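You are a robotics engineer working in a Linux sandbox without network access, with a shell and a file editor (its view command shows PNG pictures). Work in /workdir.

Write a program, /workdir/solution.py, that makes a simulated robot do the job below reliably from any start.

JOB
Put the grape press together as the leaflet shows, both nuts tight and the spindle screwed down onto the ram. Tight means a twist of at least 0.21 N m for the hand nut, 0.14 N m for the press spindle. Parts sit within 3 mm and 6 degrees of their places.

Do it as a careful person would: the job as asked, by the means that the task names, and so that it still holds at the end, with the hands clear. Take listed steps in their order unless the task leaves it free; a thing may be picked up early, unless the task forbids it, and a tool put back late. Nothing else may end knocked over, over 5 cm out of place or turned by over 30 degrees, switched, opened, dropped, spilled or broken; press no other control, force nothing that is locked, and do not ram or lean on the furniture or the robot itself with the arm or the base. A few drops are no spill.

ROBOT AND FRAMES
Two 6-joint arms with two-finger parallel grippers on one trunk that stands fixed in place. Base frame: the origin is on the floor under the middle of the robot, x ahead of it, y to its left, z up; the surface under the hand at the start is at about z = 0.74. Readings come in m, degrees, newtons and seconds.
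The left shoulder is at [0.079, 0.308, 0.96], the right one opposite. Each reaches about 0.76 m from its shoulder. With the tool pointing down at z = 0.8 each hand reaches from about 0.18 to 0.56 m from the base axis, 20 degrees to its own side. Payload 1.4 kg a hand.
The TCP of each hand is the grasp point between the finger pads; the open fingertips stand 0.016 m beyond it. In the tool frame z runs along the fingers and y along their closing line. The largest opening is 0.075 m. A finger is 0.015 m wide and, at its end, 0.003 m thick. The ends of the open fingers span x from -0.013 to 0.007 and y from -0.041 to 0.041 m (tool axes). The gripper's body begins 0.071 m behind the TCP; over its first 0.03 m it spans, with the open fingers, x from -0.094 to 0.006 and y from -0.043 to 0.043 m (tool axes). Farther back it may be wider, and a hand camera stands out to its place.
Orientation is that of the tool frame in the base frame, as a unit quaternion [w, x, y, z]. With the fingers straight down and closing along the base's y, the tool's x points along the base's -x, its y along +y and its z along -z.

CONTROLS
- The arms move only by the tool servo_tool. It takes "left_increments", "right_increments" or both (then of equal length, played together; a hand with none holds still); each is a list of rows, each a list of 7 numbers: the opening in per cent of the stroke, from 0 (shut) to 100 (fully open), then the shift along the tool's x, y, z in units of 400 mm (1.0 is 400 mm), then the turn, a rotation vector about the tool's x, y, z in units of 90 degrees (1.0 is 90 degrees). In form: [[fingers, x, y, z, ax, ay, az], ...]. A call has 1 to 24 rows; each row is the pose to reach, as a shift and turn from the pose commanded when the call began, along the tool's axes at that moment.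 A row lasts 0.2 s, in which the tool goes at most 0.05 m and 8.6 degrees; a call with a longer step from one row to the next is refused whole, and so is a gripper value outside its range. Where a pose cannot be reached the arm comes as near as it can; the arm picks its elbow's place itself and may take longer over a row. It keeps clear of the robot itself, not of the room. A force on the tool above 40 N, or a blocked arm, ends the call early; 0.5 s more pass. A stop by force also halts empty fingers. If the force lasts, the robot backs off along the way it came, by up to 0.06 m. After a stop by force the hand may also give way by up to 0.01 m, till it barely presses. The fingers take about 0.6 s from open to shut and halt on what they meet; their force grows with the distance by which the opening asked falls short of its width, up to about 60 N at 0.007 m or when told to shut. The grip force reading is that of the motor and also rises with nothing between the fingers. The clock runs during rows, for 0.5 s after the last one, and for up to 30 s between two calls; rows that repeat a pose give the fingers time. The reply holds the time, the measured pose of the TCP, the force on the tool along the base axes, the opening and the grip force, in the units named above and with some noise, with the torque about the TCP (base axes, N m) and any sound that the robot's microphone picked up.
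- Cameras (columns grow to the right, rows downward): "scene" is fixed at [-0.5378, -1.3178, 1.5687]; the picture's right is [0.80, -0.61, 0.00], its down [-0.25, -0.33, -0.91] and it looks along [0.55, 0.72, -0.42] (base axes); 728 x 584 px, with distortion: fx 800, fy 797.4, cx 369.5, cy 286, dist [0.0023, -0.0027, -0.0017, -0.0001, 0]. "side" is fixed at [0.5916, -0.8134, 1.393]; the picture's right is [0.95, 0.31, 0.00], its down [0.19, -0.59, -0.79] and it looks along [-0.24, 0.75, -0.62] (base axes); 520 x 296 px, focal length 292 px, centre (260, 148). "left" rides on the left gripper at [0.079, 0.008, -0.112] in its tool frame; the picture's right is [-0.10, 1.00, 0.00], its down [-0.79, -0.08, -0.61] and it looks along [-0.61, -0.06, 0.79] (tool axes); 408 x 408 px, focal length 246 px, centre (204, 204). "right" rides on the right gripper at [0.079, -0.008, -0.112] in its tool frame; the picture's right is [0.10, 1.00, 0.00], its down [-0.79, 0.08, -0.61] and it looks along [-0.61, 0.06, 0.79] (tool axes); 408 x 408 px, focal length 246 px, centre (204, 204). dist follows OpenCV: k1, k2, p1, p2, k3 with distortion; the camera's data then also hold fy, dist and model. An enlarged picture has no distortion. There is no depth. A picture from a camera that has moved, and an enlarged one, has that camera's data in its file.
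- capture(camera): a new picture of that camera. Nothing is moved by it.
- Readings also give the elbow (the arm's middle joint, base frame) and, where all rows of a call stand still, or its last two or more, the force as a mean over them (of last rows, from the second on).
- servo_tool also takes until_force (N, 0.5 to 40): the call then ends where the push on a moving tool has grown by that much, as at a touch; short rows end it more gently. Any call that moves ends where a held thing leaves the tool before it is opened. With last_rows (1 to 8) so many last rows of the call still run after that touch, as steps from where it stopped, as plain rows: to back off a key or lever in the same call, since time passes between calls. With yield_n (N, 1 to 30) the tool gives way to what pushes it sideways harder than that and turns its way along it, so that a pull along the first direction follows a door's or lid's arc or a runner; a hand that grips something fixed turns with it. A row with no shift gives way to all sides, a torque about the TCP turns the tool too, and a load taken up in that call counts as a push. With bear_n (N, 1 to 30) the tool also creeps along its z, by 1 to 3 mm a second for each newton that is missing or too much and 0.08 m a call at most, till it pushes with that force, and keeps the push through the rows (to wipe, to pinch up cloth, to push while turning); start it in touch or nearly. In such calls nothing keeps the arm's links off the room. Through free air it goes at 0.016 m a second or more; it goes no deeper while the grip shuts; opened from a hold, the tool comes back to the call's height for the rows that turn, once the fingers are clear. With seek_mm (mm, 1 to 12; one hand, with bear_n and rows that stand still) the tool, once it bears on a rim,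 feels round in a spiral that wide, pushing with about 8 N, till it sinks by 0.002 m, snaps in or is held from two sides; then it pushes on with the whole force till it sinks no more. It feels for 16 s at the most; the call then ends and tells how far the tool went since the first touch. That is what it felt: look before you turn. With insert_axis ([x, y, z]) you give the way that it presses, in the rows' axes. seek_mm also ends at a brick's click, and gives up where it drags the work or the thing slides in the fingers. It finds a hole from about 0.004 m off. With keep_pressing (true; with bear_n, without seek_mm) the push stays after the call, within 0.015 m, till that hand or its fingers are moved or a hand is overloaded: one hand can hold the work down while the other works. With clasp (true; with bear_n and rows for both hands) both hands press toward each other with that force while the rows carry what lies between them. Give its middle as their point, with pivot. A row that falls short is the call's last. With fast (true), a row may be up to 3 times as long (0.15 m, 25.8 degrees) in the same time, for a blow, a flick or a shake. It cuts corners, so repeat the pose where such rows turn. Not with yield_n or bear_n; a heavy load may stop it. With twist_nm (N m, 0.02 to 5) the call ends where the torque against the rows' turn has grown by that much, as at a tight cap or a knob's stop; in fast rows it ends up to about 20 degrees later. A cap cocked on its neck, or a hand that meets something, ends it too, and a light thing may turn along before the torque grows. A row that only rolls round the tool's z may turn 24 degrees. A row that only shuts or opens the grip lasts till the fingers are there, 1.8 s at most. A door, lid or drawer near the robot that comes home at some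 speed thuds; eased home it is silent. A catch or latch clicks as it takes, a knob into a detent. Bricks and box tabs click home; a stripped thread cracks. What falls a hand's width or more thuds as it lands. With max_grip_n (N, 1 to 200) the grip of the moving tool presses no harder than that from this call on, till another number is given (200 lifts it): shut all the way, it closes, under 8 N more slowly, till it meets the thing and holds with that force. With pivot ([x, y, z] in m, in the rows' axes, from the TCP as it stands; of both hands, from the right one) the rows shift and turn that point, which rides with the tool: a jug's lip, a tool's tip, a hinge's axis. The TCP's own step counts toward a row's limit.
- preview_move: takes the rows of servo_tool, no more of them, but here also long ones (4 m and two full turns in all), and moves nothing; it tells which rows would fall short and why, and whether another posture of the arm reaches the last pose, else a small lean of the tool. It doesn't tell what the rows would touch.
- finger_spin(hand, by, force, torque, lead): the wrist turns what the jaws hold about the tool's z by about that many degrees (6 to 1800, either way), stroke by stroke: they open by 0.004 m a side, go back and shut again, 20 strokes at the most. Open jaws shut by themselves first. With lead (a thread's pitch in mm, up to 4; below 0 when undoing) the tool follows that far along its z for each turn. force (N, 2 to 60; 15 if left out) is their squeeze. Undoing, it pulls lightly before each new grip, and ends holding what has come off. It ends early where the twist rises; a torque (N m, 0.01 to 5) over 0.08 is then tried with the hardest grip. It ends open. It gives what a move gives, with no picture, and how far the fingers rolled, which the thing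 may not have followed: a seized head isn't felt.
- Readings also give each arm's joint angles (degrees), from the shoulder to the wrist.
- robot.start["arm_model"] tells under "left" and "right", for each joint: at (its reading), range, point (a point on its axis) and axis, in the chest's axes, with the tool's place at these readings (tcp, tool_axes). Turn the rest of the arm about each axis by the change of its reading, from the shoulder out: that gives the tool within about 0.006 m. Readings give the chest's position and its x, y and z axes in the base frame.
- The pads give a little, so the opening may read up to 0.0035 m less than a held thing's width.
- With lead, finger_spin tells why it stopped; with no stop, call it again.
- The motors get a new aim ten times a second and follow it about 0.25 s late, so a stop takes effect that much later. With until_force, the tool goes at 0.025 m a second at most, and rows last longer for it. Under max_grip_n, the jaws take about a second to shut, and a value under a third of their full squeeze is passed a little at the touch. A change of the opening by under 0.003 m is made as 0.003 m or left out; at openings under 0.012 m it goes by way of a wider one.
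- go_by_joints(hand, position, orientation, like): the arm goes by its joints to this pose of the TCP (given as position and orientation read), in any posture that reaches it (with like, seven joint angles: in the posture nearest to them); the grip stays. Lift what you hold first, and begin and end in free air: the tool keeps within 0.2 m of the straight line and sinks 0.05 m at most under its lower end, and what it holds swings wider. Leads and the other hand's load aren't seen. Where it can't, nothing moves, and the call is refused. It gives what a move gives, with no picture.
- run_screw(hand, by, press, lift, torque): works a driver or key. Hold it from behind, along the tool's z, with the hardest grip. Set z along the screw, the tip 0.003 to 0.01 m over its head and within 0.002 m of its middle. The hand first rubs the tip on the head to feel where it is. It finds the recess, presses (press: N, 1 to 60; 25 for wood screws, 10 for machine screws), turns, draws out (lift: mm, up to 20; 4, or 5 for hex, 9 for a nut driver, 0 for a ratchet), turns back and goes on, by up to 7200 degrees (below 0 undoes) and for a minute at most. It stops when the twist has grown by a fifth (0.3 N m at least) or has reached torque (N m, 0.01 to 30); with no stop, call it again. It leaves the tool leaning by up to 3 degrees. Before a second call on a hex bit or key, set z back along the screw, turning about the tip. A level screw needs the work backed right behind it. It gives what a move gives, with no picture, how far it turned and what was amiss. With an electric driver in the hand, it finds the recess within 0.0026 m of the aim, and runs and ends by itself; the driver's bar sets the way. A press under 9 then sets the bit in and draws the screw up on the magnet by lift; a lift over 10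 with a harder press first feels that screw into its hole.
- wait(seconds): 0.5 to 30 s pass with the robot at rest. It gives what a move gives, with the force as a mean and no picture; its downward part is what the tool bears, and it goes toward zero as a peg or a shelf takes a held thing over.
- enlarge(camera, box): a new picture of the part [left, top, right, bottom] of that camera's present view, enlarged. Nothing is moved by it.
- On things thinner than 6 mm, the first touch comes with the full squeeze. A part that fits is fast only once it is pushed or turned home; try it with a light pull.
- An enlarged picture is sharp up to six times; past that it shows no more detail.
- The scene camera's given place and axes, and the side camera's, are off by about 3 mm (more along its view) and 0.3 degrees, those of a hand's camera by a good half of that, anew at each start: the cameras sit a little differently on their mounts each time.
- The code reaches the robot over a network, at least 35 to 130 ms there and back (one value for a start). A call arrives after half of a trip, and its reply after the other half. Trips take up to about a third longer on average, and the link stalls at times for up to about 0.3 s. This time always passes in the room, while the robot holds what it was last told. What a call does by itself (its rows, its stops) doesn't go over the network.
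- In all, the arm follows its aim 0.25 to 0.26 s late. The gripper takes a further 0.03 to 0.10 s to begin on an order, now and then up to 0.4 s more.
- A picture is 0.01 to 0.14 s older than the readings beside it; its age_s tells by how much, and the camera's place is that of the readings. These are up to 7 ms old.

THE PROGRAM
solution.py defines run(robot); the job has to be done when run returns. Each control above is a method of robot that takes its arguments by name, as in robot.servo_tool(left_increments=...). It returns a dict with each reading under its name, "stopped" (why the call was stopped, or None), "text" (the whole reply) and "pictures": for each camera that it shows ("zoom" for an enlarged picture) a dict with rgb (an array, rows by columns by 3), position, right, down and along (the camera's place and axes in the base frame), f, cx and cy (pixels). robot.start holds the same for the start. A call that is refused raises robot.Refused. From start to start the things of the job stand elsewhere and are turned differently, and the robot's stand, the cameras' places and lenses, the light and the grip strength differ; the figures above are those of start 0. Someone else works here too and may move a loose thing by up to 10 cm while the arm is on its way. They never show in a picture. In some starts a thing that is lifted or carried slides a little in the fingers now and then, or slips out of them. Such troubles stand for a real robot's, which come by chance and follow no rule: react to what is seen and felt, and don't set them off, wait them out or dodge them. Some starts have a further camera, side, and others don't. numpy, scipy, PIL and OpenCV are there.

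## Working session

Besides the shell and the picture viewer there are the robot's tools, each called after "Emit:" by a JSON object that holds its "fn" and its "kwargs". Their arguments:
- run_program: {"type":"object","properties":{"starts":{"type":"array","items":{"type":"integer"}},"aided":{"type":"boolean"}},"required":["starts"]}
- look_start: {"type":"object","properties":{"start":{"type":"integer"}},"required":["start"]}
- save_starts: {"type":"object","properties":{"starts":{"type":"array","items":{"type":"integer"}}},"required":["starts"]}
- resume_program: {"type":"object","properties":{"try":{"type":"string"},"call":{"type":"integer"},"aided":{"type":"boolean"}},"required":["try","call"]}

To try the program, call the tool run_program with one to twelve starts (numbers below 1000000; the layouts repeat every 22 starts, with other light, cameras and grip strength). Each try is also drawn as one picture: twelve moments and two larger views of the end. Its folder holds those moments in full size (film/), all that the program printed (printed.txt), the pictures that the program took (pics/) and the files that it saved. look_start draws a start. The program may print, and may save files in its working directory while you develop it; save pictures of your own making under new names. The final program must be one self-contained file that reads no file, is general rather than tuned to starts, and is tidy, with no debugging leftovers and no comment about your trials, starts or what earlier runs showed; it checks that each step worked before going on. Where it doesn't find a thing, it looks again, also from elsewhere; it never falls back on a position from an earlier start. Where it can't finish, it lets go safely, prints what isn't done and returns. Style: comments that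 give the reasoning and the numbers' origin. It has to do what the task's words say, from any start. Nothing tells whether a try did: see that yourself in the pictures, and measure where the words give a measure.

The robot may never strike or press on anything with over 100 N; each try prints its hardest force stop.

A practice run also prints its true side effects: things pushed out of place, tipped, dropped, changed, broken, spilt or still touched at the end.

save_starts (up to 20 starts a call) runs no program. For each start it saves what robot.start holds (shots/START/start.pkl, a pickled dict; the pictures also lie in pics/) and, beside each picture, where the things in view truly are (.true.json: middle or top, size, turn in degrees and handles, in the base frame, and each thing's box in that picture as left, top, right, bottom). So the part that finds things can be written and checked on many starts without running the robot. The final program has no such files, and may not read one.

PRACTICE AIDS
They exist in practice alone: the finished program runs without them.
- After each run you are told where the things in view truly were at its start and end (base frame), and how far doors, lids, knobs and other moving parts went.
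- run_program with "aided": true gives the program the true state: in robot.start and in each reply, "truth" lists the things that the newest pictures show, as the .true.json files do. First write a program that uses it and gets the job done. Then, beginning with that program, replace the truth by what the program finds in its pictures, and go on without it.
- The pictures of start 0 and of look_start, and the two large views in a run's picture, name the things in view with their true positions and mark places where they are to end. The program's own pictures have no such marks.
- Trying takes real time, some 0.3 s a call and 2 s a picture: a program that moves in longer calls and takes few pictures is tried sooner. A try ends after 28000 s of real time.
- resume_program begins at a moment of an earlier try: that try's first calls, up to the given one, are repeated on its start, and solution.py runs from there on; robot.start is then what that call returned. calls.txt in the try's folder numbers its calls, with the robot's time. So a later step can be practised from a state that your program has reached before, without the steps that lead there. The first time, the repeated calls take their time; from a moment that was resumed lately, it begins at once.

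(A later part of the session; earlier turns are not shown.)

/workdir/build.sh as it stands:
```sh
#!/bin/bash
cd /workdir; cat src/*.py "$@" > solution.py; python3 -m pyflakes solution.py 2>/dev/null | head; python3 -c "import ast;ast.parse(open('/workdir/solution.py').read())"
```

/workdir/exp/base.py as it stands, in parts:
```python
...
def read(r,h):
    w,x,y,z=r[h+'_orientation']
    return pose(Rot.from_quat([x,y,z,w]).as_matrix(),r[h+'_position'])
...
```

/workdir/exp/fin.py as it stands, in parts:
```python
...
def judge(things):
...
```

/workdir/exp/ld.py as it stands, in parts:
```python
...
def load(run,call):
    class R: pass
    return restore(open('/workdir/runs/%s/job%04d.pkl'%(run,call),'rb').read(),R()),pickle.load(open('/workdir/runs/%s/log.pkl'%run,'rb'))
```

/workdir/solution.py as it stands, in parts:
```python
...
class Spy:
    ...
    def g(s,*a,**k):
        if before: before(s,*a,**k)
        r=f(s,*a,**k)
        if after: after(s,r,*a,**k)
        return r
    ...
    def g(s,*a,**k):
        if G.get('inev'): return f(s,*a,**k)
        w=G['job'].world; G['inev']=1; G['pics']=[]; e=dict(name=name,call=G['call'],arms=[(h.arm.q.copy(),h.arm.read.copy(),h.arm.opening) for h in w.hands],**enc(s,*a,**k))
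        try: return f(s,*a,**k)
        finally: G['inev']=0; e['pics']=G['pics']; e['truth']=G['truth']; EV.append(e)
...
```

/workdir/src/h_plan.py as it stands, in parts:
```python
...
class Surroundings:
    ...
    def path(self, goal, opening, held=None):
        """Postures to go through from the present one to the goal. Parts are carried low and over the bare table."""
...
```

Emit:
{"fn": "run_program", "kwargs": {"starts": [91,92,93,96,97,98,99,101,102,103,20,21]}}

```text
start 91: the program ran to its end; ended at 2341 s after 1320 calls; force stops 0; side effects: none; picture: runs/042_start91/film.png
truly, at the start (base frame, m): press pan middle [0.501, 0.13, 0.825], turned -90.0 degrees; strainer dish middle [0.386, 0.334, 0.748], turned -80.0 degrees; basket half middle [0.631, 0.351, 0.782], turned 114.0 degrees; basket half middle [0.637, 0.526, 0.782], turned -143.0 degrees; brass staple middle [0.631, 0.231, 0.759], turned -98.0 degrees; spacer tube middle [0.343, 0.497, 0.812], turned -113.0 degrees; brass staple middle [0.584, -0.328, 0.759], turned 93.0 degrees; spacer tube middle [0.407, 0.47, 0.812], turned -113.0 degrees; press ram middle [0.49, -0.07, 0.79], turned -92.0 degrees; crossbar middle [0.333, 0.095, 0.751], turned 74.0 degrees; hand nut middle [0.364, -0.175, 0.749], turned 170.0 degrees; hand nut middle [0.312, -0.104, 0.749], turned -55.0 degrees; press spindle middle [0.552, -0.195, 0.781], turned 35.0 degrees; spacer holder middle [0.375, 0.483, 0.765], turned -113.0 degrees; press parts holder middle [0.659, -0.029, 0.76], turned -88.0 degrees
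truly, at the end (base frame, m): press pan middle [0.501, 0.13, 0.825], turned -90.0 degrees; strainer dish middle [0.515, 0.13, 0.761], turned -175.0 degrees; basket half middle [0.513, 0.163, 0.795], turned 90.0 degrees; basket half middle [0.514, 0.098, 0.795], turned -90.0 degrees; brass staple middle [0.437, 0.13, 0.828], turned -90.0 degrees; spacer tube middle [0.515, 0.23, 0.809], turned -175.0 degrees; brass staple middle [0.59, 0.13, 0.828], turned -90.0 degrees; spacer tube middle [0.516, 0.03, 0.809], turned -173.0 degrees; press ram middle [0.514, 0.13, 0.806], turned -61.0 degrees; crossbar middle [0.515, 0.131, 0.877], turned 90.0 degrees; hand nut middle [0.515, 0.23, 0.897], turned -161.0 degrees; hand nut middle [0.515, 0.03, 0.897], turned -52.0 degrees; press spindle middle [0.515, 0.131, 0.897], turned -155.0 degrees; spacer holder middle [0.375, 0.483, 0.765], turned -113.0 degrees
T283 the left arm was stopped: stopped in row 5 (left hand): the held thing left the tool; the commanded pose is now the measured one
T630 the left arm was stopped: stopped in row 8 (left hand): the held thing left the tool; the commanded pose is now the measured one
The press is put together, with the nuts and the spindle tight.
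266 MB calls 1320 real 4178 cpu 440 sim 2341

start 92: the program ran to its end; ended at 1910 s after 1122 calls; force stops 0; side effects: none; picture: runs/042_start92/film.png
truly, at the start (base frame, m): press pan middle [0.357, 0.02, 0.825], turned -108.0 degrees; strainer dish middle [0.324, 0.305, 0.748], turned -84.0 degrees; basket half middle [0.539, 0.243, 0.782], turned 87.0 degrees; basket half middle [0.59, 0.38, 0.782], turned 93.0 degrees; brass staple middle [0.526, 0.157, 0.759], turned 179.0 degrees; spacer tube middle [0.31, 0.445, 0.812], turned -78.0 degrees; brass staple middle [0.52, -0.02, 0.759], turned -127.0 degrees; spacer tube middle [0.378, 0.46, 0.812], turned -78.0 degrees; press ram middle [0.414, -0.223, 0.79], turned -75.0 degrees; crossbar middle [0.415, -0.429, 0.751], turned 101.0 degrees; hand nut middle [0.63, -0.288, 0.749], turned 136.0 degrees; hand nut middle [0.284, -0.296, 0.749], turned -114.0 degrees; press spindle middle [0.64, 0.043, 0.757], turned 91.0 degrees; spacer holder middle [0.344, 0.452, 0.765], turned -78.0 degrees; press parts holder middle [0.545, -0.22, 0.76], turned -90.0 degrees
truly, at the end (base frame, m): press pan middle [0.356, 0.02, 0.825], turned -108.0 degrees; strainer dish middle [0.37, 0.015, 0.761], turned 174.0 degrees; basket half middle [0.379, 0.047, 0.795], turned 72.0 degrees; basket half middle [0.36, -0.015, 0.795], turned -108.0 degrees; brass staple middle [0.443, -0.008, 0.828], turned -106.0 degrees; spacer tube middle [0.339, -0.079, 0.809], turned -127.0 degrees; brass staple middle [0.297, 0.039, 0.828], turned -108.0 degrees; spacer tube middle [0.401, 0.111, 0.809], turned -144.0 degrees; press ram middle [0.37, 0.015, 0.806], turned -61.0 degrees; crossbar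 middle [0.37, 0.016, 0.877], turned -108.0 degrees; hand nut middle [0.339, -0.079, 0.897], turned 149.0 degrees; hand nut middle [0.4, 0.111, 0.897], turned -103.0 degrees; press spindle middle [0.37, 0.016, 0.897], turned 27.0 degrees; spacer holder middle [0.344, 0.452, 0.765], turned -78.0 degrees
T215 the basket half isn't seen where it should be
The press is put together, with the nuts and the spindle tight.
343 MB calls 1122 real 3853 cpu 478 sim 1910

start 93: the program ran to its end; ended at 2365 s after 1371 calls; force stops 0; side effects: none; picture: runs/042_start93/film.png
truly, at the start (base frame, m): press pan middle [0.566, 0.147, 0.825], turned -91.0 degrees; strainer dish middle [0.498, 0.401, 0.748], turned -25.0 degrees; basket half middle [0.737, 0.273, 0.782], turned -1.0 degrees; basket half middle [0.618, 0.572, 0.782], turned -96.0 degrees; brass staple middle [0.402, -0.298, 0.759], turned 42.0 degrees; spacer tube middle [0.37, 0.558, 0.812], turned -89.0 degrees; brass staple middle [0.57, -0.302, 0.759], turned -80.0 degrees; spacer tube middle [0.44, 0.559, 0.812], turned -89.0 degrees; press ram middle [0.494, -0.094, 0.79], turned -48.0 degrees; crossbar middle [0.371, -0.046, 0.751], turned 89.0 degrees; hand nut middle [0.528, -0.203, 0.749], turned 28.0 degrees; hand nut middle [0.667, -0.299, 0.749], turned -72.0 degrees; press spindle middle [0.516, -0.399, 0.757], turned 33.0 degrees; spacer holder middle [0.405, 0.559, 0.765], turned -89.0 degrees
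truly, at the end (base frame, m): press pan middle [0.542, 0.164, 0.825], turned -80.0 degrees; strainer dish middle [0.557, 0.167, 0.761], turned -107.0 degrees; basket half middle [0.55, 0.198, 0.795], turned 100.0 degrees; basket half middle [0.562, 0.134, 0.795], turned -80.0 degrees; brass staple middle [0.63, 0.18, 0.828], turned -80.0 degrees; spacer tube middle [0.573, 0.068, 0.809], turned -155.0 degrees; brass staple middle [0.48, 0.152, 0.828], turned 101.0 degrees; spacer tube middle [0.539, 0.264, 0.809], turned -120.0 degrees; press ram middle [0.557, 0.167, 0.806], turned -23.0 degrees; crossbar middle [0.556, 0.166, 0.877], turned -80.0 degrees; hand nut middle [0.574, 0.068, 0.897], turned 26.0 degrees; hand nut middle [0.539, 0.265, 0.898], turned -148.0 degrees; press spindle middle [0.508, -0.36, 0.757], turned 103.0 degrees; spacer holder middle [0.405, 0.559, 0.765], turned -89.0 degrees; press leaflet middle [0.91, 0.172, 0.873], turned -89.0 degrees; press parts holder middle [0.645, -0.12, 0.76], turned -90.0 degrees
T357 the staple isn't seen where it should be
T403 the staple isn't seen where it should be
T527 something holds the right arm up
                                                        ^^^^^^^^^^^^^^^^^^^^^^^^^^^^^^^^^^^
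KeyboardInterrupt: time cap

267 MB calls 1372 real 4402 cpu 826 sim 2364

start 96: the program ran to its end; ended at 1763 s after 1105 calls; force stops 0; side effects: none; picture: runs/042_start96/film.png
truly, at the start (base frame, m): press pan middle [0.462, 0.179, 0.825], turned -90.0 degrees; strainer dish middle [0.262, 0.335, 0.748], turned -80.0 degrees; basket half middle [0.504, 0.391, 0.782], turned -99.0 degrees; basket half middle [0.339, 0.651, 0.782], turned 84.0 degrees; brass staple middle [0.455, 0.013, 0.759], turned -66.0 degrees; spacer tube middle [0.313, 0.501, 0.812], turned -77.0 degrees; brass staple middle [0.463, -0.317, 0.759], turned 85.0 degrees; spacer tube middle [0.381, 0.516, 0.812], turned -77.0 degrees; press ram middle [0.273, 0.106, 0.79], turned 124.0 degrees; crossbar middle [0.258, -0.185, 0.751], turned -92.0 degrees; hand nut middle [0.2, -0.065, 0.749], turned -13.0 degrees; hand nut middle [0.458, -0.357, 0.749], turned 92.0 degrees; press spindle middle [0.379, -0.057, 0.757], turned 33.0 degrees; spacer holder middle [0.347, 0.509, 0.765], turned -77.0 degrees; press parts holder middle [0.495, -0.12, 0.76], turned -90.0 degrees
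truly, at the end (base frame, m): press pan middle [0.462, 0.179, 0.825], turned -90.0 degrees; strainer dish middle [0.477, 0.179, 0.761], turned -19.0 degrees; basket half middle [0.476, 0.147, 0.795], turned -89.0 degrees; basket half middle [0.475, 0.212, 0.795], turned 91.0 degrees; brass staple middle [0.551, 0.181, 0.828], turned -89.0 degrees; spacer tube middle [0.475, 0.279, 0.809], turned -111.0 degrees; brass staple middle [0.399, 0.178, 0.828], turned 89.0 degrees; spacer tube middle [0.477, 0.079, 0.809], turned -96.0 degrees; press ram middle [0.475, 0.18, 0.806], turned 152.0 degrees; crossbar middle [0.475, 0.18, 0.877], turned -90.0 degrees; hand nut middle [0.476, 0.279, 0.897], turned 60.0 degrees; hand nut middle [0.476, 0.079, 0.897], turned 118.0 degrees; press spindle middle [0.475, 0.18, 0.897], turned 102.0 degrees; spacer holder middle [0.347, 0.509, 0.765], turned -77.0 degrees
The press is put together, with the nuts and the spindle tight.
310 MB calls 1105 real 2985 cpu 266 sim 1763

start 97: the program ran to its end; ended at 2007 s after 1210 calls; force stops 0; side effects: none; picture: runs/042_start97/film.png
truly, at the start (base frame, m): press pan middle [0.489, 0.253, 0.825], turned 0.0 degrees; strainer dish middle [0.285, 0.413, 0.748], turned 74.0 degrees; basket half middle [0.487, 0.407, 0.782], turned 91.0 degrees; basket half middle [0.502, 0.596, 0.782], turned -12.0 degrees; brass staple middle [0.6, -0.143, 0.759], turned -27.0 degrees; spacer tube middle [0.306, 0.565, 0.812], turned -88.0 degrees; brass staple middle [0.46, 0.039, 0.759], turned 18.0 degrees; spacer tube middle [0.376, 0.568, 0.812], turned -88.0 degrees; press ram middle [0.41, -0.1, 0.79], turned 50.0 degrees; crossbar middle [0.314, 0.149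, 0.751], turned -90.0 degrees; hand nut middle [0.286, -0.285, 0.749], turned 141.0 degrees; hand nut middle [0.532, 0.088, 0.749], turned -2.0 degrees; press spindle middle [0.618, 0.092, 0.757], turned 129.0 degrees; spacer holder middle [0.341, 0.566, 0.765], turned -88.0 degrees; press parts holder middle [0.545, -0.07, 0.76], turned -90.0 degrees
truly, at the end (base frame, m): press pan middle [0.489, 0.253, 0.825], turned 0.0 degrees; strainer dish middle [0.489, 0.266, 0.761], turned 84.0 degrees; basket half middle [0.52, 0.267, 0.795], turned -1.0 degrees; basket half middle [0.456, 0.267, 0.795], turned 179.0 degrees; brass staple middle [0.489, 0.342, 0.828], turned 179.0 degrees; spacer tube middle [0.588, 0.267, 0.809], turned -124.0 degrees; brass staple middle [0.488, 0.192, 0.828], turned -1.0 degrees; spacer tube middle [0.388, 0.268, 0.809], turned -130.0 degrees; press ram middle [0.487, 0.267, 0.806], turned 95.0 degrees; crossbar middle [0.49, 0.266, 0.877], turned 0.0 degrees; hand nut middle [0.389, 0.268, 0.897], turned 155.0 degrees; hand nut middle [0.589, 0.266, 0.897], turned -33.0 degrees; press spindle middle [0.351, 0.1, 0.756], turned 14.0 degrees; press parts holder middle [0.545, -0.07, 0.76], turned -90.0 degrees
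T221 the left arm was stopped: stopped in row 13 (left hand): the held thing left the tool; the commanded pose is now the measured one
T266 no basket half can be brought to its place
T329 the left arm finds no clear way
T616 the ram isn't seen where it should be
                                                        ^^^^^^^^^^^^^^^^^^^^^^^^^^^^^^^^^^^
KeyboardInterrupt: time cap

323 MB calls 1211 real 4400 cpu 814 sim 2007

start 98: the program ran to its end; ended at 1968 s after 1199 calls; force stops 0; side effects: none; picture: runs/042_start98/film.png
truly, at the start (base frame, m): press pan middle [0.394, 0.1, 0.825], turned 165.0 degrees; strainer dish middle [0.277, 0.342, 0.748], turned -86.0 degrees; basket half middle [0.492, 0.305, 0.782], turned 98.0 degrees; basket half middle [0.62, 0.46, 0.782], turned 93.0 degrees; brass staple middle [0.38, -0.283, 0.759], turned -160.0 degrees; spacer tube middle [0.28, 0.461, 0.812], turned -76.0 degrees; brass staple middle [0.589, -0.264, 0.759], turned 14.0 degrees; spacer tube middle [0.348, 0.478, 0.812], turned -76.0 degrees; press ram middle [0.332, -0.2, 0.79], turned 11.0 degrees; crossbar middle [0.222, -0.181, 0.751], turned 91.0 degrees; hand nut middle [0.379, -0.365, 0.749], turned -125.0 degrees; hand nut middle [0.214, -0.349, 0.749], turned 160.0 degrees; press spindle middle [0.434, -0.236, 0.757], turned -86.0 degrees; spacer holder middle [0.314, 0.469, 0.765], turned -76.0 degrees; press parts holder middle [0.495, -0.17, 0.76], turned -90.0 degrees
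truly, at the end (base frame, m): press pan middle [0.394, 0.1, 0.825], turned 165.0 degrees; strainer dish middle [0.39, 0.086, 0.761], turned 21.0 degrees; basket half middle [0.421, 0.079, 0.795], turned -15.0 degrees; basket half middle [0.359, 0.094, 0.795], turned 165.0 degrees; brass staple middle [0.41, 0.161, 0.828], turned -15.0 degrees; spacer tube middle [0.486, 0.061, 0.809], turned -142.0 degrees; brass staple middle [0.371, 0.012, 0.828], turned 165.0 degrees; spacer tube middle [0.294, 0.112, 0.809], turned -141.0 degrees; press ram middle [0.391, 0.085, 0.806], turned 38.0 degrees; crossbar middle [0.389, 0.086, 0.877], turned 165.0 degrees; hand nut middle [0.487, 0.061, 0.897], turned -99.0 degrees; hand nut middle [0.293, 0.112, 0.897], turned -83.0 degrees; press spindle middle [0.389, 0.086, 0.897], turned 81.0 degrees; spacer holder middle [0.314, 0.469, 0.765], turned -76.0 degrees
The press is put together, with the nuts and the spindle tight.
284 MB calls 1199 real 3411 cpu 321 sim 1968

start 99: the program ran to its end; ended at 1785 s after 1056 calls; force stops 0; side effects: none; picture: runs/042_start99/film.png
truly, at the start (base frame, m): press pan middle [0.388, 0.111, 0.825], turned -79.0 degrees; strainer dish middle [0.285, 0.343, 0.748], turned 153.0 degrees; basket half middle [0.514, 0.311, 0.782], turned 81.0 degrees; basket half middle [0.462, 0.549, 0.782], turned -156.0 degrees; brass staple middle [0.509, -0.352, 0.759], turned 6.0 degrees; spacer tube middle [0.276, 0.491, 0.812], turned -86.0 degrees; brass staple middle [0.553, -0.13, 0.759], turned -43.0 degrees; spacer tube middle [0.346, 0.496, 0.812], turned -86.0 degrees; press ram middle [0.396, -0.133, 0.79], turned -10.0 degrees; crossbar middle [0.247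, -0.228, 0.751], turned -66.0 degrees; hand nut middle [0.349, -0.229, 0.749], turned -10.0 degrees; hand nut middle [0.411, -0.23, 0.749], turned 93.0 degrees; press spindle middle [0.327, -0.41, 0.757], turned 38.0 degrees; spacer holder middle [0.311, 0.494, 0.765], turned -86.0 degrees; press parts holder middle [0.495, -0.17, 0.76], turned -90.0 degrees
truly, at the end (base frame, m): press pan middle [0.387, 0.111, 0.825], turned -79.0 degrees; strainer dish middle [0.401, 0.114, 0.761], turned 70.0 degrees; basket half middle [0.395, 0.145, 0.795], turned 101.0 degrees; basket half middle [0.408, 0.082, 0.795], turned -79.0 degrees; brass staple middle [0.477, 0.129, 0.828], turned 101.0 degrees; spacer tube middle [0.382, 0.212, 0.809], turned -151.0 degrees; brass staple middle [0.327, 0.099, 0.828], turned -78.0 degrees; spacer tube middle [0.421, 0.015, 0.809], turned -102.0 degrees; press ram middle [0.403, 0.115, 0.806], turned 16.0 degrees; crossbar middle [0.402, 0.114, 0.877], turned -79.0 degrees; hand nut middle [0.382, 0.212, 0.897], turned 5.0 degrees; hand nut middle [0.42, 0.016, 0.897], turned 68.0 degrees; press spindle middle [0.402, 0.114, 0.897], turned 55.0 degrees; spacer holder middle [0.31, 0.493, 0.765], turned -86.0 degrees
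The press is put together, with the nuts and the spindle tight.
332 MB calls 1056 real 3116 cpu 287 sim 1785

start 101: the program ran to its end; ended at 2054 s after 1224 calls; force stops 0; side effects: none; picture: runs/042_start101/film.png
truly, at the start (base frame, m): press pan middle [0.443, 0.024, 0.825], turned -172.0 degrees; strainer dish middle [0.321, 0.235, 0.748], turned 69.0 degrees; basket half middle [0.527, 0.27, 0.782], turned 81.0 degrees; basket half middle [0.56, 0.397, 0.782], turned -110.0 degrees; brass staple middle [0.254, -0.091, 0.759], turned 149.0 degrees; spacer tube middle [0.284, 0.4, 0.812], turned -115.0 degrees; brass staple middle [0.598, -0.144, 0.759], turned -42.0 degrees; spacer tube middle [0.347, 0.37, 0.812], turned -115.0 degrees; press ram middle [0.377, -0.29, 0.79], turned 1.0 degrees; crossbar middle [0.281, -0.336, 0.751], turned -96.0 degrees; hand nut middle [0.326, -0.154, 0.749], turned -137.0 degrees; hand nut middle [0.358, -0.472, 0.749], turned -141.0 degrees; press spindle middle [0.71, -0.389, 0.757], turned -32.0 degrees; spacer holder middle [0.315, 0.385, 0.765], turned -115.0 degrees; press parts holder middle [0.545, -0.27, 0.76], turned -90.0 degrees
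truly, at the end (base frame, m): press pan middle [0.443, 0.024, 0.825], turned -172.0 degrees; strainer dish middle [0.444, 0.01, 0.761], turned 150.0 degrees; basket half middle [0.477, 0.014, 0.795], turned 8.0 degrees; basket half middle [0.413, 0.005, 0.795], turned -172.0 degrees; brass staple middle [0.457, -0.067, 0.828], turned -172.0 degrees; spacer tube middle [0.544, 0.024, 0.809], turned -126.0 degrees; brass staple middle [0.436, 0.085, 0.828], turned 8.0 degrees; spacer tube middle [0.346, -0.003, 0.809], turned -155.0 degrees; press ram middle [0.445, 0.01, 0.806], turned 51.0 degrees; crossbar middle [0.444, 0.01, 0.877], turned -172.0 degrees; hand nut middle [0.346, -0.003, 0.897], turned 65.0 degrees; hand nut middle [0.544, 0.023, 0.897], turned -66.0 degrees; press spindle middle [0.444, 0.01, 0.897], turned 23.0 degrees; spacer holder middle [0.315, 0.385, 0.765], turned -115.0 degrees
T1034 the fingers didn't shut on the spindle as they should
The press is put together, with the nuts and the spindle tight.
317 MB calls 1224 real 3644 cpu 334 sim 2054

start 102: the program ran to its end; ended at 2070 s after 1324 calls; force stops 0; side effects: none; picture: runs/042_start102/film.png
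truly, at the start (base frame, m): press pan middle [0.427, -0.103, 0.825], turned -1.0 degrees; strainer dish middle [0.37, 0.15, 0.748], turned 110.0 degrees; basket half middle [0.639, 0.151, 0.782], turned -177.0 degrees; basket half middle [0.659, 0.356, 0.782], turned -102.0 degrees; brass staple middle [0.461, -0.471, 0.759], turned -134.0 degrees; spacer tube middle [0.367, 0.306, 0.812], turned -114.0 degrees; brass staple middle [0.286, -0.24, 0.759], turned 161.0 degrees; spacer tube middle [0.431, 0.277, 0.812], turned -114.0 degrees; press ram middle [0.452, -0.3, 0.79], turned -175.0 degrees; crossbar middle [0.357, -0.376, 0.751], turned -92.0 degrees; hand nut middle [0.684, -0.344, 0.749], turned -8.0 degrees; hand nut middle [0.65, -0.534, 0.749], turned 92.0 degrees; press spindle middle [0.67, -0.06, 0.757], turned -16.0 degrees; spacer holder middle [0.399, 0.292, 0.765], turned -114.0 degrees
truly, at the end (base frame, m): press pan middle [0.427, -0.103, 0.825], turned -1.0 degrees; strainer dish middle [0.428, -0.089, 0.761], turned 157.0 degrees; basket half middle [0.395, -0.088, 0.795], turned 179.0 degrees; basket half middle [0.459, -0.089, 0.795], turned -1.0 degrees; brass staple middle [0.427, -0.012, 0.828], turned -1.0 degrees; spacer tube middle [0.527, -0.09, 0.809], turned -145.0 degrees; brass staple middle [0.426, -0.164, 0.828], turned 179.0 degrees; spacer tube middle [0.326, -0.087, 0.809], turned -173.0 degrees; press ram middle [0.428, -0.089, 0.806], turned 50.0 degrees; crossbar middle [0.426, -0.088, 0.877], turned -1.0 degrees; hand nut middle [0.527, -0.09, 0.897], turned 31.0 degrees; hand nut middle [0.327, -0.087, 0.897], turned 106.0 degrees; press spindle middle [0.426, -0.088, 0.897], turned 143.0 degrees; spacer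 holder middle [0.398, 0.292, 0.765], turned -114.0 degrees
T79 the left arm was stopped: stopped in row 10 (left hand): the held thing left the tool; the commanded pose is now the measured one
T1141 the spindle isn't seen where it should be
The press is put together, with the nuts and the spindle tight.
301 MB calls 1324 real 3490 cpu 351 sim 2070

start 103: the program ran to its end; ended at 2039 s after 1212 calls; force stops 0; side effects: none; picture: runs/042_start103/film.png
truly, at the start (base frame, m): press pan middle [0.257, 0.35, 0.825], turned -140.0 degrees; strainer dish middle [0.092, 0.502, 0.748], turned 132.0 degrees; basket half middle [0.26, 0.639, 0.782], turned -77.0 degrees; basket half middle [0.171, 0.814, 0.782], turned 0.0 degrees; brass staple middle [0.494, 0.108, 0.759], turned -39.0 degrees; spacer tube middle [-0.079, 0.566, 0.812], turned -21.0 degrees; brass staple middle [0.559, 0.114, 0.759], turned -87.0 degrees; spacer tube middle [-0.053, 0.631, 0.812], turned -21.0 degrees; press ram middle [0.445, 0.217, 0.79], turned 138.0 degrees; crossbar middle [0.364, 0.107, 0.751], turned -69.0 degrees; hand nut middle [0.574, 0.05, 0.749], turned -38.0 degrees; hand nut middle [0.552, 0.422, 0.749], turned -125.0 degrees; press spindle middle [0.404, 0.527, 0.757], turned 96.0 degrees; press parts holder middle [0.541, 0.301, 0.76], turned -45.0 degrees; press leaflet middle [0.525, 0.68, 0.873], turned -41.0 degrees
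truly, at the end (base frame, m): press pan middle [0.272, 0.351, 0.825], turned -145.0 degrees; strainer dish middle [0.281, 0.34, 0.761], turned -176.0 degrees; basket half middle [0.306, 0.359, 0.795], turned 36.0 degrees; basket half middle [0.253, 0.321, 0.795], turned -145.0 degrees; brass staple middle [0.325, 0.278, 0.828], turned 35.0 degrees; spacer tube middle [0.362, 0.397, 0.809], turned -166.0 degrees; brass staple middle [0.236, 0.403, 0.828], turned -144.0 degrees; spacer tube middle [0.198, 0.283, 0.809], turned -91.0 degrees; press ram middle [0.281, 0.34, 0.806], turned -22.0 degrees; crossbar middle [0.281, 0.34, 0.877], turned 36.0 degrees; hand nut middle [0.199, 0.282, 0.897], turned -32.0 degrees; hand nut middle [0.362, 0.398, 0.897], turned 168.0 degrees; press spindle middle [0.281, 0.34, 0.897], turned 5.0 degrees; spacer holder middle [-0.066, 0.599, 0.765], turned -21.0 degrees
The press is put together, with the nuts and the spindle tight.
291 MB calls 1212 real 3617 cpu 375 sim 2039

start 20: the program ran to its end; ended at 2040 s after 1224 calls; force stops 0; side effects: none; picture: runs/042_start20/film.png
truly, at the start (base frame, m): press pan middle [0.481, 0.055, 0.825], turned -16.0 degrees; strainer dish middle [0.292, 0.293, 0.748], turned 27.0 degrees; basket half middle [0.502, 0.246, 0.782], turned 87.0 degrees; basket half middle [0.665, 0.391, 0.782], turned -64.0 degrees; brass staple middle [0.415, -0.364, 0.759], turned 0.0 degrees; spacer tube middle [0.362, 0.435, 0.812], turned -64.0 degrees; brass staple middle [0.275, -0.069, 0.759], turned -115.0 degrees; spacer tube middle [0.425, 0.465, 0.812], turned -64.0 degrees; press ram middle [0.466, -0.258, 0.79], turned 180.0 degrees; crossbar middle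 [0.299, -0.325, 0.751], turned -105.0 degrees; hand nut middle [0.372, -0.147, 0.749], turned 14.0 degrees; hand nut middle [0.56, -0.398, 0.749], turned 109.0 degrees; press spindle middle [0.622, -0.306, 0.775], turned 167.0 degrees; spacer holder middle [0.394, 0.45, 0.765], turned -64.0 degrees
truly, at the end (base frame, m): press pan middle [0.481, 0.056, 0.825], turned -16.0 degrees; strainer dish middle [0.485, 0.07, 0.761], turned 73.0 degrees; basket half middle [0.515, 0.06, 0.795], turned -16.0 degrees; basket half middle [0.453, 0.079, 0.795], turned 164.0 degrees; brass staple middle [0.464, -0.003, 0.828], turned 164.0 degrees; spacer tube middle [0.581, 0.042, 0.809], turned -125.0 degrees; brass staple middle [0.505, 0.142, 0.828], turned -16.0 degrees; spacer tube middle [0.389, 0.097, 0.809], turned -125.0 degrees; press ram middle [0.485, 0.069, 0.806], turned -151.0 degrees; crossbar middle [0.485, 0.07, 0.877], turned 164.0 degrees; hand nut middle [0.581, 0.042, 0.897], turned -13.0 degrees; hand nut middle [0.389, 0.096, 0.897], turned 141.0 degrees; press spindle middle [0.485, 0.07, 0.897], turned -5.0 degrees; spacer holder middle [0.394, 0.45, 0.765], turned -64.0 degrees
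The press is put together, with the nuts and the spindle tight.
275 MB calls 1224 real 3556 cpu 358 sim 2040

start 21: the program ran to its end; ended at 1988 s after 1214 calls; force stops 0; side effects: none; picture: runs/042_start21/film.png
truly, at the start (base frame, m): press pan middle [0.487, -0.006, 0.825], turned -93.0 degrees; strainer dish middle [0.334, 0.228, 0.748], turned 41.0 degrees; basket half middle [0.518, 0.183, 0.782], turned 82.0 degrees; basket half middle [0.633, 0.354, 0.782], turned -19.0 degrees; brass staple middle [0.502, -0.395, 0.759], turned 167.0 degrees; spacer tube middle [0.296, 0.403, 0.812], turned -109.0 degrees; brass staple middle [0.557, -0.444, 0.759], turned -176.0 degrees; spacer tube middle [0.362, 0.38, 0.812], turned -109.0 degrees; press ram middle [0.269, -0.044, 0.79], turned 179.0 degrees; crossbar middle [0.261, -0.309, 0.751], turned -89.0 degrees; hand nut middle [0.426, -0.223, 0.749], turned 75.0 degrees; hand nut middle [0.526, -0.515, 0.749], turned -174.0 degrees; press spindle middle [0.64, -0.343, 0.757], turned 173.0 degrees; spacer holder middle [0.329, 0.391, 0.765], turned -109.0 degrees; press parts holder middle [0.545, -0.27, 0.76], turned -90.0 degrees
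truly, at the end (base frame, m): press pan middle [0.486, -0.006, 0.825], turned -93.0 degrees; strainer dish middle [0.5, -0.006, 0.761], turned -88.0 degrees; basket half middle [0.502, 0.026, 0.795], turned 87.0 degrees; basket half middle [0.499, -0.038, 0.795], turned -93.0 degrees; brass staple middle [0.423, -0.002, 0.828], turned -93.0 degrees; spacer tube middle [0.494, -0.107, 0.809], turned 143.0 degrees; brass staple middle [0.576, -0.01, 0.828], turned -94.0 degrees; spacer tube middle [0.506, 0.093, 0.809], turned -142.0 degrees; press ram middle [0.499, -0.007, 0.806], turned 172.0 degrees; crossbar middle [0.5, -0.008, 0.877], turned 86.0 degrees; hand nut middle [0.506, 0.093, 0.897], turned 69.0 degrees; hand nut middle [0.494, -0.106, 0.897], turned -160.0 degrees; press spindle middle [0.5, -0.008, 0.897], turned 55.0 degrees; spacer holder middle [0.329, 0.391, 0.765], turned -109.0 degrees
The press is put together, with the nuts and the spindle tight.
263 MB calls 1214 real 3476 cpu 344 sim 1988
```

```bash
cd /workdir; nproc; uptime; ls runs/042_start91 | grep -v "^ov\|^job" | paste -s; for b in $(ls runs | cut -d_ -f1 | uniq); do n=$(ls -d runs/${b}_* | wc -l); s=$(cat runs/${b}_*/printed.txt 2>/dev/null | grep -o "calls [0-9]* real [0-9]* cpu [0-9]* sim [0-9]*" | awk '{c+=$2;r+=$4;if($4>m)m=$4;k++} END{if(k)printf "%.2f s/call max %d calls %d",r/c,m,c/k}'); echo "$b n=$n $s"; done | tail -32 | paste - -
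```

```text
2
 10:55:14 up 22:06,  0 users,  load average: 0.22, 0.20, 0.99
calls.txt	events.pkl	film	film.png	log.pkl	pics	printed.txt	say.txt	solution.py
011 n=1 	012 n=1 
013 n=1 	014 n=1 
015 n=1 	016 n=6 
017 n=1 1.16 s/call max 302 calls 261	018 n=1 
019 n=4 1.14 s/call max 1135 calls 659	020 n=8 4.16 s/call max 2131 calls 455
021 n=1 0.55 s/call max 412 calls 743	022 n=1 0.47 s/call max 355 calls 756
023 n=1 0.26 s/call max 293 calls 1141	024 n=4 1.32 s/call max 2703 calls 1566
025 n=4 1.38 s/call max 1950 calls 1048	026 n=4 1.52 s/call max 1918 calls 1155
027 n=4 3.80 s/call max 3981 calls 948	028 n=4 1.78 s/call max 2222 calls 768
029 n=1 0.11 s/call max 75 calls 701	030 n=1 
031 n=1 	032 n=1 
033 n=4 1.81 s/call max 2255 calls 1069	034 n=4 1.94 s/call max 1787 calls 635
035 n=4 1.78 s/call max 2576 calls 1347	036 n=8 2.30 s/call max 6880 calls 1612
037 n=8 2.24 s/call max 2981 calls 1162	038 n=12 2.59 s/call max 3401 calls 1162
039 n=12 2.47 s/call max 3117 calls 1094	040 n=12 2.48 s/call max 3361 calls 1202
041 n=12 2.66 s/call max 4808 calls 1236	042 n=12 3.03 s/call max 4402 calls 1215
```

```bash
cd /workdir && export OMP_NUM_THREADS=1 OPENBLAS_NUM_THREADS=1 && cat > exp/jud.py <<'E'
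import sys,numpy as np
sys.path.insert(0,'/workdir/exp'); from fin import judge
N=['press pan','strainer dish','basket half','basket half','brass staple','brass staple','press ram','hand nut','hand nut','crossbar']
Zs=[.825,.761,.795,.795,.828,.828,.806,.897,.897,.877]
for l in open(sys.argv[1]):
    s,*it=l.strip().split(';'); th=[]
    for n,z,i in zip(N,Zs,it):
        v=list(map(float,i.split())); th.append(dict(name=n,centre=[v[0]/1e3,v[1]/1e3,z],yaw=v[2] if len(v)>2 else 0))
    o=judge(th); print(s,' '.join('%s %.1f/%.0f'%(k,np.hypot(*v[:2]),v[2]) for k,v in sorted(o.items()) if k[:2]!='nu'))
E
cat > /tmp/a.txt <<'E'
91;501 130 -90;515 130;513 163 90;514 98 -90;437 130 -90;590 130 -90;514 130;515 230;515 30;515 131 90
92;356 20 -108;370 15;379 47 72;360 -15 -108;443 -8 -106;297 39 -108;370 15;339 -79;400 111;370 16 -108
93;542 164 -80;557 167;550 198 100;562 134 -80;630 180 -80;480 152 101;557 167;574 68;539 265;556 166 -80
96;462 179 -90;477 179;476 147 -89;475 212 91;551 181 -89;399 178 89;475 180;476 279;476 79;475 180 -90
97;489 253 0;489 266;520 267 -1;456 267 179;489 342 179;488 192 -1;487 267;389 268;589 266;490 266 0
98;394 100 165;390 86;421 79 -15;359 94 165;410 161 -15;371 12 165;391 85;487 61;293 112;389 86 165
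99;387 111 -79;401 114;395 145 101;408 82 -79;477 129 101;327 99 -78;403 115;382 212;420 16;402 114 -79
101;443 24 -172;444 10;477 14 8;413 5 -172;457 -67 -172;436 85 8;445 10;346 -3;544 23;444 10 -172
102;427 -103 -1;428 -89;395 -88 179;459 -89 -1;427 -12 -1;426 -164 179;428 -89;527 -90;327 -87;426 -88 -1
103;272 351 -145;281 340;306 359 36;253 321 -145;325 278 35;236 403 -144;281 340;199 282;362 398;281 340 36
20;481 56 -16;485 70;515 60 -16;453 79 164;464 -3 164;505 142 -16;485 69;581 42;389 96;485 70 164
21;486 -6 -93;500 -6;502 26 87;499 -38 -93;423 -2 -93;576 -10 -94;499 -7;506 93;494 -106;500 -8 86
E
python3 exp/jud.py /tmp/a.txt; for r in 93 97; do echo == $r; grep -E "GOAL|TROUBLE|PUT|LOSE|SOUND" runs/042_start$r/say.txt | sed -E 's/ +/ /g; s/\[[-0-9. ]+\] t=/t=/' | cut -c1-60 | paste -s -d'|' | cut -c1-2600; done
```

```text
91 bar 1.0/-0 dish 0.0/0 h+1 1.1/-0 h-1 2.1/-0 ram 1.0/0 st+1 1.5/-0 st-1 1.5/-0
92 bar 0.6/-0 dish 1.0/0 h+1 0.5/-0 h-1 0.4/-0 ram 1.0/0 st+1 0.9/2 st-1 0.5/-0
93 bar 0.5/-0 dish 1.0/0 h+1 0.6/-0 h-1 0.6/-0 ram 1.0/0 st+1 1.4/-0 st-1 1.3/1
96 bar 1.4/-0 dish 1.0/0 h+1 0.4/1 h-1 1.2/1 ram 1.4/0 st+1 2.5/1 st-1 1.1/-1
97 bar 1.4/0 dish 1.0/0 h+1 1.5/-1 h-1 0.7/-1 ram 2.1/0 st+1 1.6/-1 st-1 1.6/-1
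98 bar 1.3/-0 dish 0.5/0 h+1 0.8/-0 h-1 0.9/-0 ram 1.7/0 st+1 0.6/-0 st-1 0.6/-0
99 bar 1.1/0 dish 0.2/0 h+1 0.9/0 h-1 0.7/0 ram 2.4/0 st+1 1.2/0 st-1 1.2/1
101 bar 0.9/0 dish 0.9/0 h+1 0.8/0 h-1 0.3/0 ram 0.1/0 st+1 2.3/0 st-1 1.5/0
102 bar 1.4/-0 dish 0.9/0 h+1 0.6/-0 h-1 0.3/-0 ram 0.9/0 st+1 1.3/-0 st-1 1.2/-0
103 bar 0.8/1 dish 0.8/0 h+1 0.8/-0 h-1 0.8/1 ram 0.8/0 st+1 0.8/-0 st-1 0.8/1
20 bar 0.8/-0 dish 0.8/0 h+1 1.2/-0 h-1 1.2/-0 ram 0.2/0 st+1 1.1/-0 st-1 1.4/-0
21 bar 1.4/-1 dish 0.6/0 h+1 1.3/0 h-1 0.3/0 ram 1.1/0 st+1 1.1/-1 st-1 0.6/0
== 93
[73] GOAL strainer dish|[145] PUT left strainer dish pan t=300|[181] GOAL basket half|[200] PUT left basket half pan t=368|[235] GOAL basket half|[252] PUT left basket half pan t=437|[313] GOAL staple|[337] PUT right staple None t=540|[356] LOSE staple [430.4 -65.2 760.8]|[357] TROUBLE the staple isn't seen where it should be|[358] GOAL staple|[383] PUT right staple None t=642|[402] LOSE staple [ 429.8 -170.1 759.1]|[403] TROUBLE the staple isn't seen where it should be|[404] GOAL staple|[432] PUT left staple None t=757|[477] PUT left staple parts holder t=887|[527] TROUBLE something holds the right arm up|[530] GOAL staple|[544] PUT right staple None t=1060|[589] PUT left staple pan t=1145|[621] GOAL staple|[638] PUT right crossbar None t=1225|[677] PUT right staple pan t=1275|[715] GOAL ram|[731] PUT left ram pan t=1345|[772] GOAL spacer tube|[789] PUT left spacer tube pan t=1410|[824] GOAL spacer tube|[841] PUT left spacer tube pan t=1471|[869] GOAL crossbar|[883] LOSE spindle [ 518.2 -400.3 757.5]|[884] PUT right crossbar None t=1526|[919] PUT left crossbar pan t=1574|[949] GOAL nut|[970] PUT right nut pan t=1652|[1156] GOAL nut|[1173] PUT right nut None t=2018|[1211] PUT left nut pan t=2081
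== 97
[65] GOAL strainer dish|[86] PUT left strainer dish pan t=230|[116] GOAL basket half|[131] PUT left basket half pan t=281|[172] GOAL basket half|[186] PUT left basket half None t=344|[220] PUT left basket half pan t=390|[221] SOUND ['heard: thud']|[221] TROUBLE the left arm was stopped: stopped in row 13 (l|[223] LOSE basket half [ 404.8 418.9 1041.2]|[224] GOAL basket half|[248] PUT left basket half None t=533|[266] TROUBLE no basket half can be brought to its place|[266] GOAL basket half|[277] PUT left basket half pan t=580|[292] GOAL basket half|[309] PUT left basket half None t=626|[329] TROUBLE the left arm finds no clear way|[332] GOAL basket half|[346] PUT left basket half None t=710|[385] PUT left basket half pan t=764|[425] GOAL staple|[449] PUT left staple pan t=835|[477] GOAL staple|[501] PUT right staple parts holder t=893|[573] PUT left staple pan t=979|[612] GOAL ram|[615] LOSE ram [427.3 -85.4 790.6]|[616] TROUBLE the ram isn't seen where it should be|[617] GOAL ram|[637] PUT left ram pan t=1075|[682] GOAL spacer tube|[696] PUT left spacer tube pan t=1138|[735] GOAL spacer tube|[748] PUT left spacer tube pan t=1196|[775] GOAL crossbar|[788] PUT left crossbar pan t=1247|[819] GOAL nut|[834] PUT left nut pan t=1298|[997] GOAL nut|[1014] PUT left nut pan t=1623|[1174] GOAL spindle|[1193] PUT left spindle None t=1978
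```

```bash
cd /workdir && ./build.sh && python3 -m pyflakes solution.py; head -40 solution.py; grep -n -i -E "open\(|pickle|truth|debug|start [0-9]|trial|earlier run|TODO|print\(" solution.py | cut -c1-160; for r in 91 92 96 98 99 101 102 103 20 21; do echo -n "$r: "; grep -E "twist (4[0-9]|2[0-9]|19) " runs/042_start$r/say.txt | awk '{k=$3; last[NR]=$0} END{}' ; grep -E "twist|SCREW" runs/042_start$r/say.txt | awk '/SCREW/{if(p)printf "%s ",p; p=""} /twist/{s=$0; sub(/\].*\(.*/,"",s); n=split($0,a,"[\\[\\]]"); m=split(a[4],b," "); p=b[m]} END{print p}'; done | paste -s
```

```text
"""Puts the grape press together in the leaflet's order, and tightens its nuts and its spindle.

The hand cameras find each part by fitting a model of its shape to the picture's edges. One filter keeps
track of the parts and of the arms' own errors. A planner picks hand, grip and way, changing grips on the
table where no single one will do. Each part is lined up by sight, lowered in small steps and measured
where it ends; one that has been moved, has slipped or has fallen is looked for and taken again.
"""
import collections
import contextlib
import itertools
import math
from functools import cached_property
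from typing import NamedTuple

import cv2
import numpy as np
from numpy.lib.stride_tricks import sliding_window_view
from scipy.optimize import least_squares
from scipy.sparse.csgraph import shortest_path
from scipy.spatial import KDTree

# ---------------------------------------------------------------------------
# Poses: 4 x 4 matrices, metres and radians unless a name says otherwise
# ---------------------------------------------------------------------------
MM = 0.001
DEG = math.pi / 180
X, Y, Z = np.eye(3)


def unit(v):
    v = np.asarray(v, float)
    return v / np.maximum(np.linalg.norm(v, axis=-1, keepdims=True), 1e-12)


def norm(v):
    return float(np.linalg.norm(v))


def lengths(v):
    return np.sqrt(np.einsum("...i,...i", v, v))
972:            trials = [turn(axis * size * 9 * DEG, middle) @ pose] + [shift(*middle * axis[2] * size * 0.07) @ pose] * bool(axis[2])
973:            score, pose = max([(score, pose)] + [match(view, shape, trial, 3) for trial in trials], key=lambda entry: entry[0])
3091:        print(f"Not done: {', '.join(undone)}; {reason}.")
3093:        print("The press is put together, with the nuts and the spindle tight.")
91: 51. 50. 45.	92: 43. 42. 42.	96: 42. 43. 32.	98: 53. 51. 41.	99: 42. 46. 36.	101: 54. 43. 51.	102: 49. 44. 48.	103: 42. 47. 43.	20: 42. 43. 38.	21: 42. 45. 34.
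python3.13: No module named pyflakes
```

```bash
cd /workdir && export OMP_NUM_THREADS=1 OPENBLAS_NUM_THREADS=1 && diff -r src old/src042 && python3 - <<'E'
import dis,builtins,types,pickle
src=open('solution.py').read(); code=compile(src,'solution.py','exec'); g={}; exec(code,g)
def walk(c):
    yield c
    for k in c.co_consts:
        if isinstance(k,types.CodeType): yield from walk(k)
print('undefined',{i.argval for c in walk(code) for i in dis.get_instructions(c) if i.opname=='LOAD_GLOBAL' and i.argval not in g and not hasattr(builtins,i.argval)})
class R:
    start=pickle.load(open('runs/042_start20/events.pkl','rb'))[0]
    class Refused(Exception): pass
    def __getattr__(s,n):
        def f(**k): raise s.Refused('no')
        return f
g['run'](R())
E
grep -c "development hooks" solution.py; wc -l solution.py; cp solution.py old/final_clean.py
```

```text
undefined set()
Not done: strainer dish, basket half, basket half, staple, staple, ram, spacer tube, spacer tube, crossbar, nut, nut, spindle; no.
0
3093 solution.py
```

Emit:
{"fn": "run_program", "kwargs": {"starts": [104,105,106,107]}}

```text
start 104: the program ran to its end; ended at 1892 s after 1184 calls; force stops 0; side effects: none; picture: runs/043_start104/film.png
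truly, at the start (base frame, m): press pan middle [0.473, 0.052, 0.825], turned -11.0 degrees; strainer dish middle [0.273, 0.288, 0.748], turned -103.0 degrees; basket half middle [0.474, 0.242, 0.782], turned 81.0 degrees; basket half middle [0.458, 0.448, 0.782], turned -146.0 degrees; brass staple middle [0.345, -0.439, 0.759], turned 25.0 degrees; spacer tube middle [0.237, 0.438, 0.812], turned -101.0 degrees; brass staple middle [0.225, -0.326, 0.759], turned 14.0 degrees; spacer tube middle [0.305, 0.424, 0.812], turned -101.0 degrees; press ram middle [0.374, -0.164, 0.79], turned 100.0 degrees; crossbar middle [0.219, -0.117, 0.751], turned 100.0 degrees; hand nut middle [0.615, -0.132, 0.749], turned 146.0 degrees; hand nut middle [0.401, -0.347, 0.749], turned -108.0 degrees; press spindle middle [0.322, -0.336, 0.757], turned 42.0 degrees; spacer holder middle [0.271, 0.431, 0.765], turned -101.0 degrees; press parts holder middle [0.495, -0.22, 0.76], turned -90.0 degrees
truly, at the end (base frame, m): press pan middle [0.473, 0.052, 0.825], turned -11.0 degrees; strainer dish middle [0.476, 0.066, 0.761], turned 82.0 degrees; basket half middle [0.508, 0.06, 0.795], turned -11.0 degrees; basket half middle [0.443, 0.073, 0.795], turned 169.0 degrees; brass staple middle [0.49, 0.141, 0.828], turned 169.0 degrees; spacer tube middle [0.574, 0.047, 0.809], turned -113.0 degrees; brass staple middle [0.46, -0.008, 0.828], turned 169.0 degrees; spacer tube middle [0.377, 0.086, 0.809], turned -158.0 degrees; press ram middle [0.476, 0.065, 0.806], turned 103.0 degrees; crossbar middle [0.476, 0.067, 0.877], turned -11.0 degrees; hand nut middle [0.377, 0.086, 0.897], turned 119.0 degrees; hand nut middle [0.573, 0.046, 0.897], turned -10.0 degrees; press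 spindle middle [0.476, 0.067, 0.897], turned -8.0 degrees; spacer holder middle [0.271, 0.431, 0.765], turned -101.0 degrees
The press is put together, with the nuts and the spindle tight.

start 105: the program ran to its end; ended at 1855 s after 1118 calls; force stops 0; side effects: none; picture: runs/043_start105/film.png
truly, at the start (base frame, m): press pan middle [0.37, 0.149, 0.825], turned -86.0 degrees; strainer dish middle [0.276, 0.421, 0.748], turned 107.0 degrees; basket half middle [0.478, 0.369, 0.782], turned 98.0 degrees; basket half middle [0.46, 0.462, 0.782], turned 90.0 degrees; brass staple middle [0.589, -0.033, 0.759], turned 44.0 degrees; spacer tube middle [0.365, 0.572, 0.812], turned -106.0 degrees; brass staple middle [0.2, -0.109, 0.759], turned 93.0 degrees; spacer tube middle [0.432, 0.552, 0.812], turned -106.0 degrees; press ram middle [0.346, -0.114, 0.79], turned -86.0 degrees; crossbar middle [0.366, -0.334, 0.751], turned 85.0 degrees; hand nut middle [0.453, -0.313, 0.749], turned 160.0 degrees; hand nut middle [0.71, -0.149, 0.749], turned 69.0 degrees; press spindle middle [0.254, -0.09, 0.757], turned 46.0 degrees; press parts holder middle [0.495, -0.12, 0.76], turned -90.0 degrees; press leaflet middle [0.734, 0.175, 0.873], turned -91.0 degrees; spacer holder middle [0.398, 0.562, 0.765], turned -106.0 degrees
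truly, at the end (base frame, m): press pan middle [0.37, 0.149, 0.825], turned -86.0 degrees; strainer dish middle [0.384, 0.15, 0.761], turned 82.0 degrees; basket half middle [0.381, 0.182, 0.795], turned 93.0 degrees; basket half middle [0.386, 0.118, 0.795], turned -86.0 degrees; brass staple middle [0.459, 0.155, 0.828], turned 93.0 degrees; spacer tube middle [0.377, 0.25, 0.809], turned -152.0 degrees; spacer tube middle [0.391, 0.05, 0.809], turned -136.0 degrees; press ram middle [0.386, 0.151, 0.806], turned 5.0 degrees; crossbar middle [0.383, 0.151, 0.877], turned -86.0 degrees; hand nut middle [0.39, 0.05, 0.897], turned 175.0 degrees; hand nut middle [0.377, 0.25, 0.897], turned 74.0 degrees; press spindle middle [0.383, 0.151, 0.897], turned 15.0 degrees; spacer holder middle [0.398, 0.562, 0.765], turned -106.0 degrees
The press is put together, with the nuts and the spindle tight.

start 106: the program ran to its end; ended at 1833 s after 1098 calls; force stops 0; side effects: none; picture: runs/043_start106/film.png
truly, at the start (base frame, m): press pan middle [0.412, 0.06, 0.825], turned -160.0 degrees; strainer dish middle [0.277, 0.296, 0.748], turned -177.0 degrees; basket half middle [0.476, 0.255, 0.782], turned 91.0 degrees; basket half middle [0.464, 0.363, 0.782], turned 97.0 degrees; brass staple middle [0.586, -0.324, 0.759], turned 147.0 degrees; spacer tube middle [0.381, 0.492, 0.812], turned -96.0 degrees; brass staple middle [0.221, -0.168, 0.759], turned 143.0 degrees; spacer tube middle [0.451, 0.484, 0.812], turned -96.0 degrees; press ram middle [0.363, -0.169, 0.79], turned 163.0 degrees; crossbar middle [0.236, -0.379, 0.751], turned -94.0 degrees; hand nut middle [0.358, -0.273, 0.749], turned 60.0 degrees; hand nut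 middle [0.338, -0.359, 0.749], turned 63.0 degrees; press spindle middle [0.419, -0.478, 0.757], turned 31.0 degrees; spacer holder middle [0.416, 0.488, 0.765], turned -96.0 degrees; press parts holder middle [0.495, -0.22, 0.76], turned -90.0 degrees
truly, at the end (base frame, m): press pan middle [0.413, 0.06, 0.825], turned -160.0 degrees; strainer dish middle [0.417, 0.047, 0.761], turned -141.0 degrees; basket half middle [0.387, 0.036, 0.795], turned -160.0 degrees; basket half middle [0.448, 0.059, 0.795], turned 20.0 degrees; brass staple middle [0.392, 0.119, 0.828], turned -160.0 degrees; spacer tube middle [0.323, 0.014, 0.809], turned -154.0 degrees; brass staple middle [0.444, -0.024, 0.828], turned 20.0 degrees; spacer tube middle [0.511, 0.08, 0.809], turned -153.0 degrees; press ram middle [0.418, 0.047, 0.806], turned -180.0 degrees; crossbar middle [0.418, 0.047, 0.877], turned 19.0 degrees; hand nut middle [0.323, 0.014, 0.897], turned -176.0 degrees; hand nut middle [0.511, 0.081, 0.897], turned 138.0 degrees; press spindle middle [0.418, 0.047, 0.897], turned 51.0 degrees; spacer holder middle [0.416, 0.488, 0.765], turned -96.0 degrees
The press is put together, with the nuts and the spindle tight.

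start 107: the program ran to its end; ended at 2146 s after 1263 calls; force stops 0; side effects: none; picture: runs/043_start107/film.png
truly, at the start (base frame, m): press pan middle [0.478, -0.02, 0.825], turned -92.0 degrees; strainer dish middle [0.315, 0.231, 0.748], turned -119.0 degrees; basket half middle [0.51, 0.187, 0.782], turned 88.0 degrees; basket half middle [0.66, 0.342, 0.782], turned 171.0 degrees; brass staple middle [0.565, -0.416, 0.759], turned 0.0 degrees; spacer tube middle [0.334, 0.416, 0.812], turned -105.0 degrees; brass staple middle [0.313, -0.124, 0.759], turned 139.0 degrees; spacer tube middle [0.401, 0.397, 0.812], turned -105.0 degrees; press ram middle [0.323, -0.234, 0.79], turned -146.0 degrees; crossbar middle [0.339, -0.457, 0.751], turned -77.0 degrees; hand nut middle [0.458, -0.39, 0.749], turned -150.0 degrees; hand nut middle [0.55, -0.462, 0.749], turned -58.0 degrees; press spindle middle [0.502, -0.304, 0.756], turned -2.0 degrees; spacer holder middle [0.367, 0.407, 0.765], turned -105.0 degrees; press parts holder middle [0.547, -0.289, 0.76], turned -89.0 degrees
truly, at the end (base frame, m): press pan middle [0.478, -0.02, 0.825], turned -91.0 degrees; strainer dish middle [0.492, -0.021, 0.761], turned 54.0 degrees; basket half middle [0.491, 0.012, 0.795], turned 88.0 degrees; basket half middle [0.49, -0.053, 0.795], turned -91.0 degrees; brass staple middle [0.415, -0.017, 0.828], turned 89.0 degrees; spacer tube middle [0.489, -0.12, 0.809], turned 177.0 degrees; brass staple middle [0.566, -0.023, 0.828], turned 89.0 degrees; spacer tube middle [0.493, 0.08, 0.809], turned -144.0 degrees; press ram middle [0.492, -0.021, 0.806], turned -140.0 degrees; crossbar middle [0.491, -0.019, 0.877], turned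 89.0 degrees; hand nut middle [0.489, -0.12, 0.897], turned -149.0 degrees; hand nut middle [0.494, 0.08, 0.897], turned -76.0 degrees; press spindle middle [0.491, -0.019, 0.897], turned -78.0 degrees; spacer holder middle [0.367, 0.407, 0.765], turned -105.0 degrees
The press is put together, with the nuts and the spindle tight.
```

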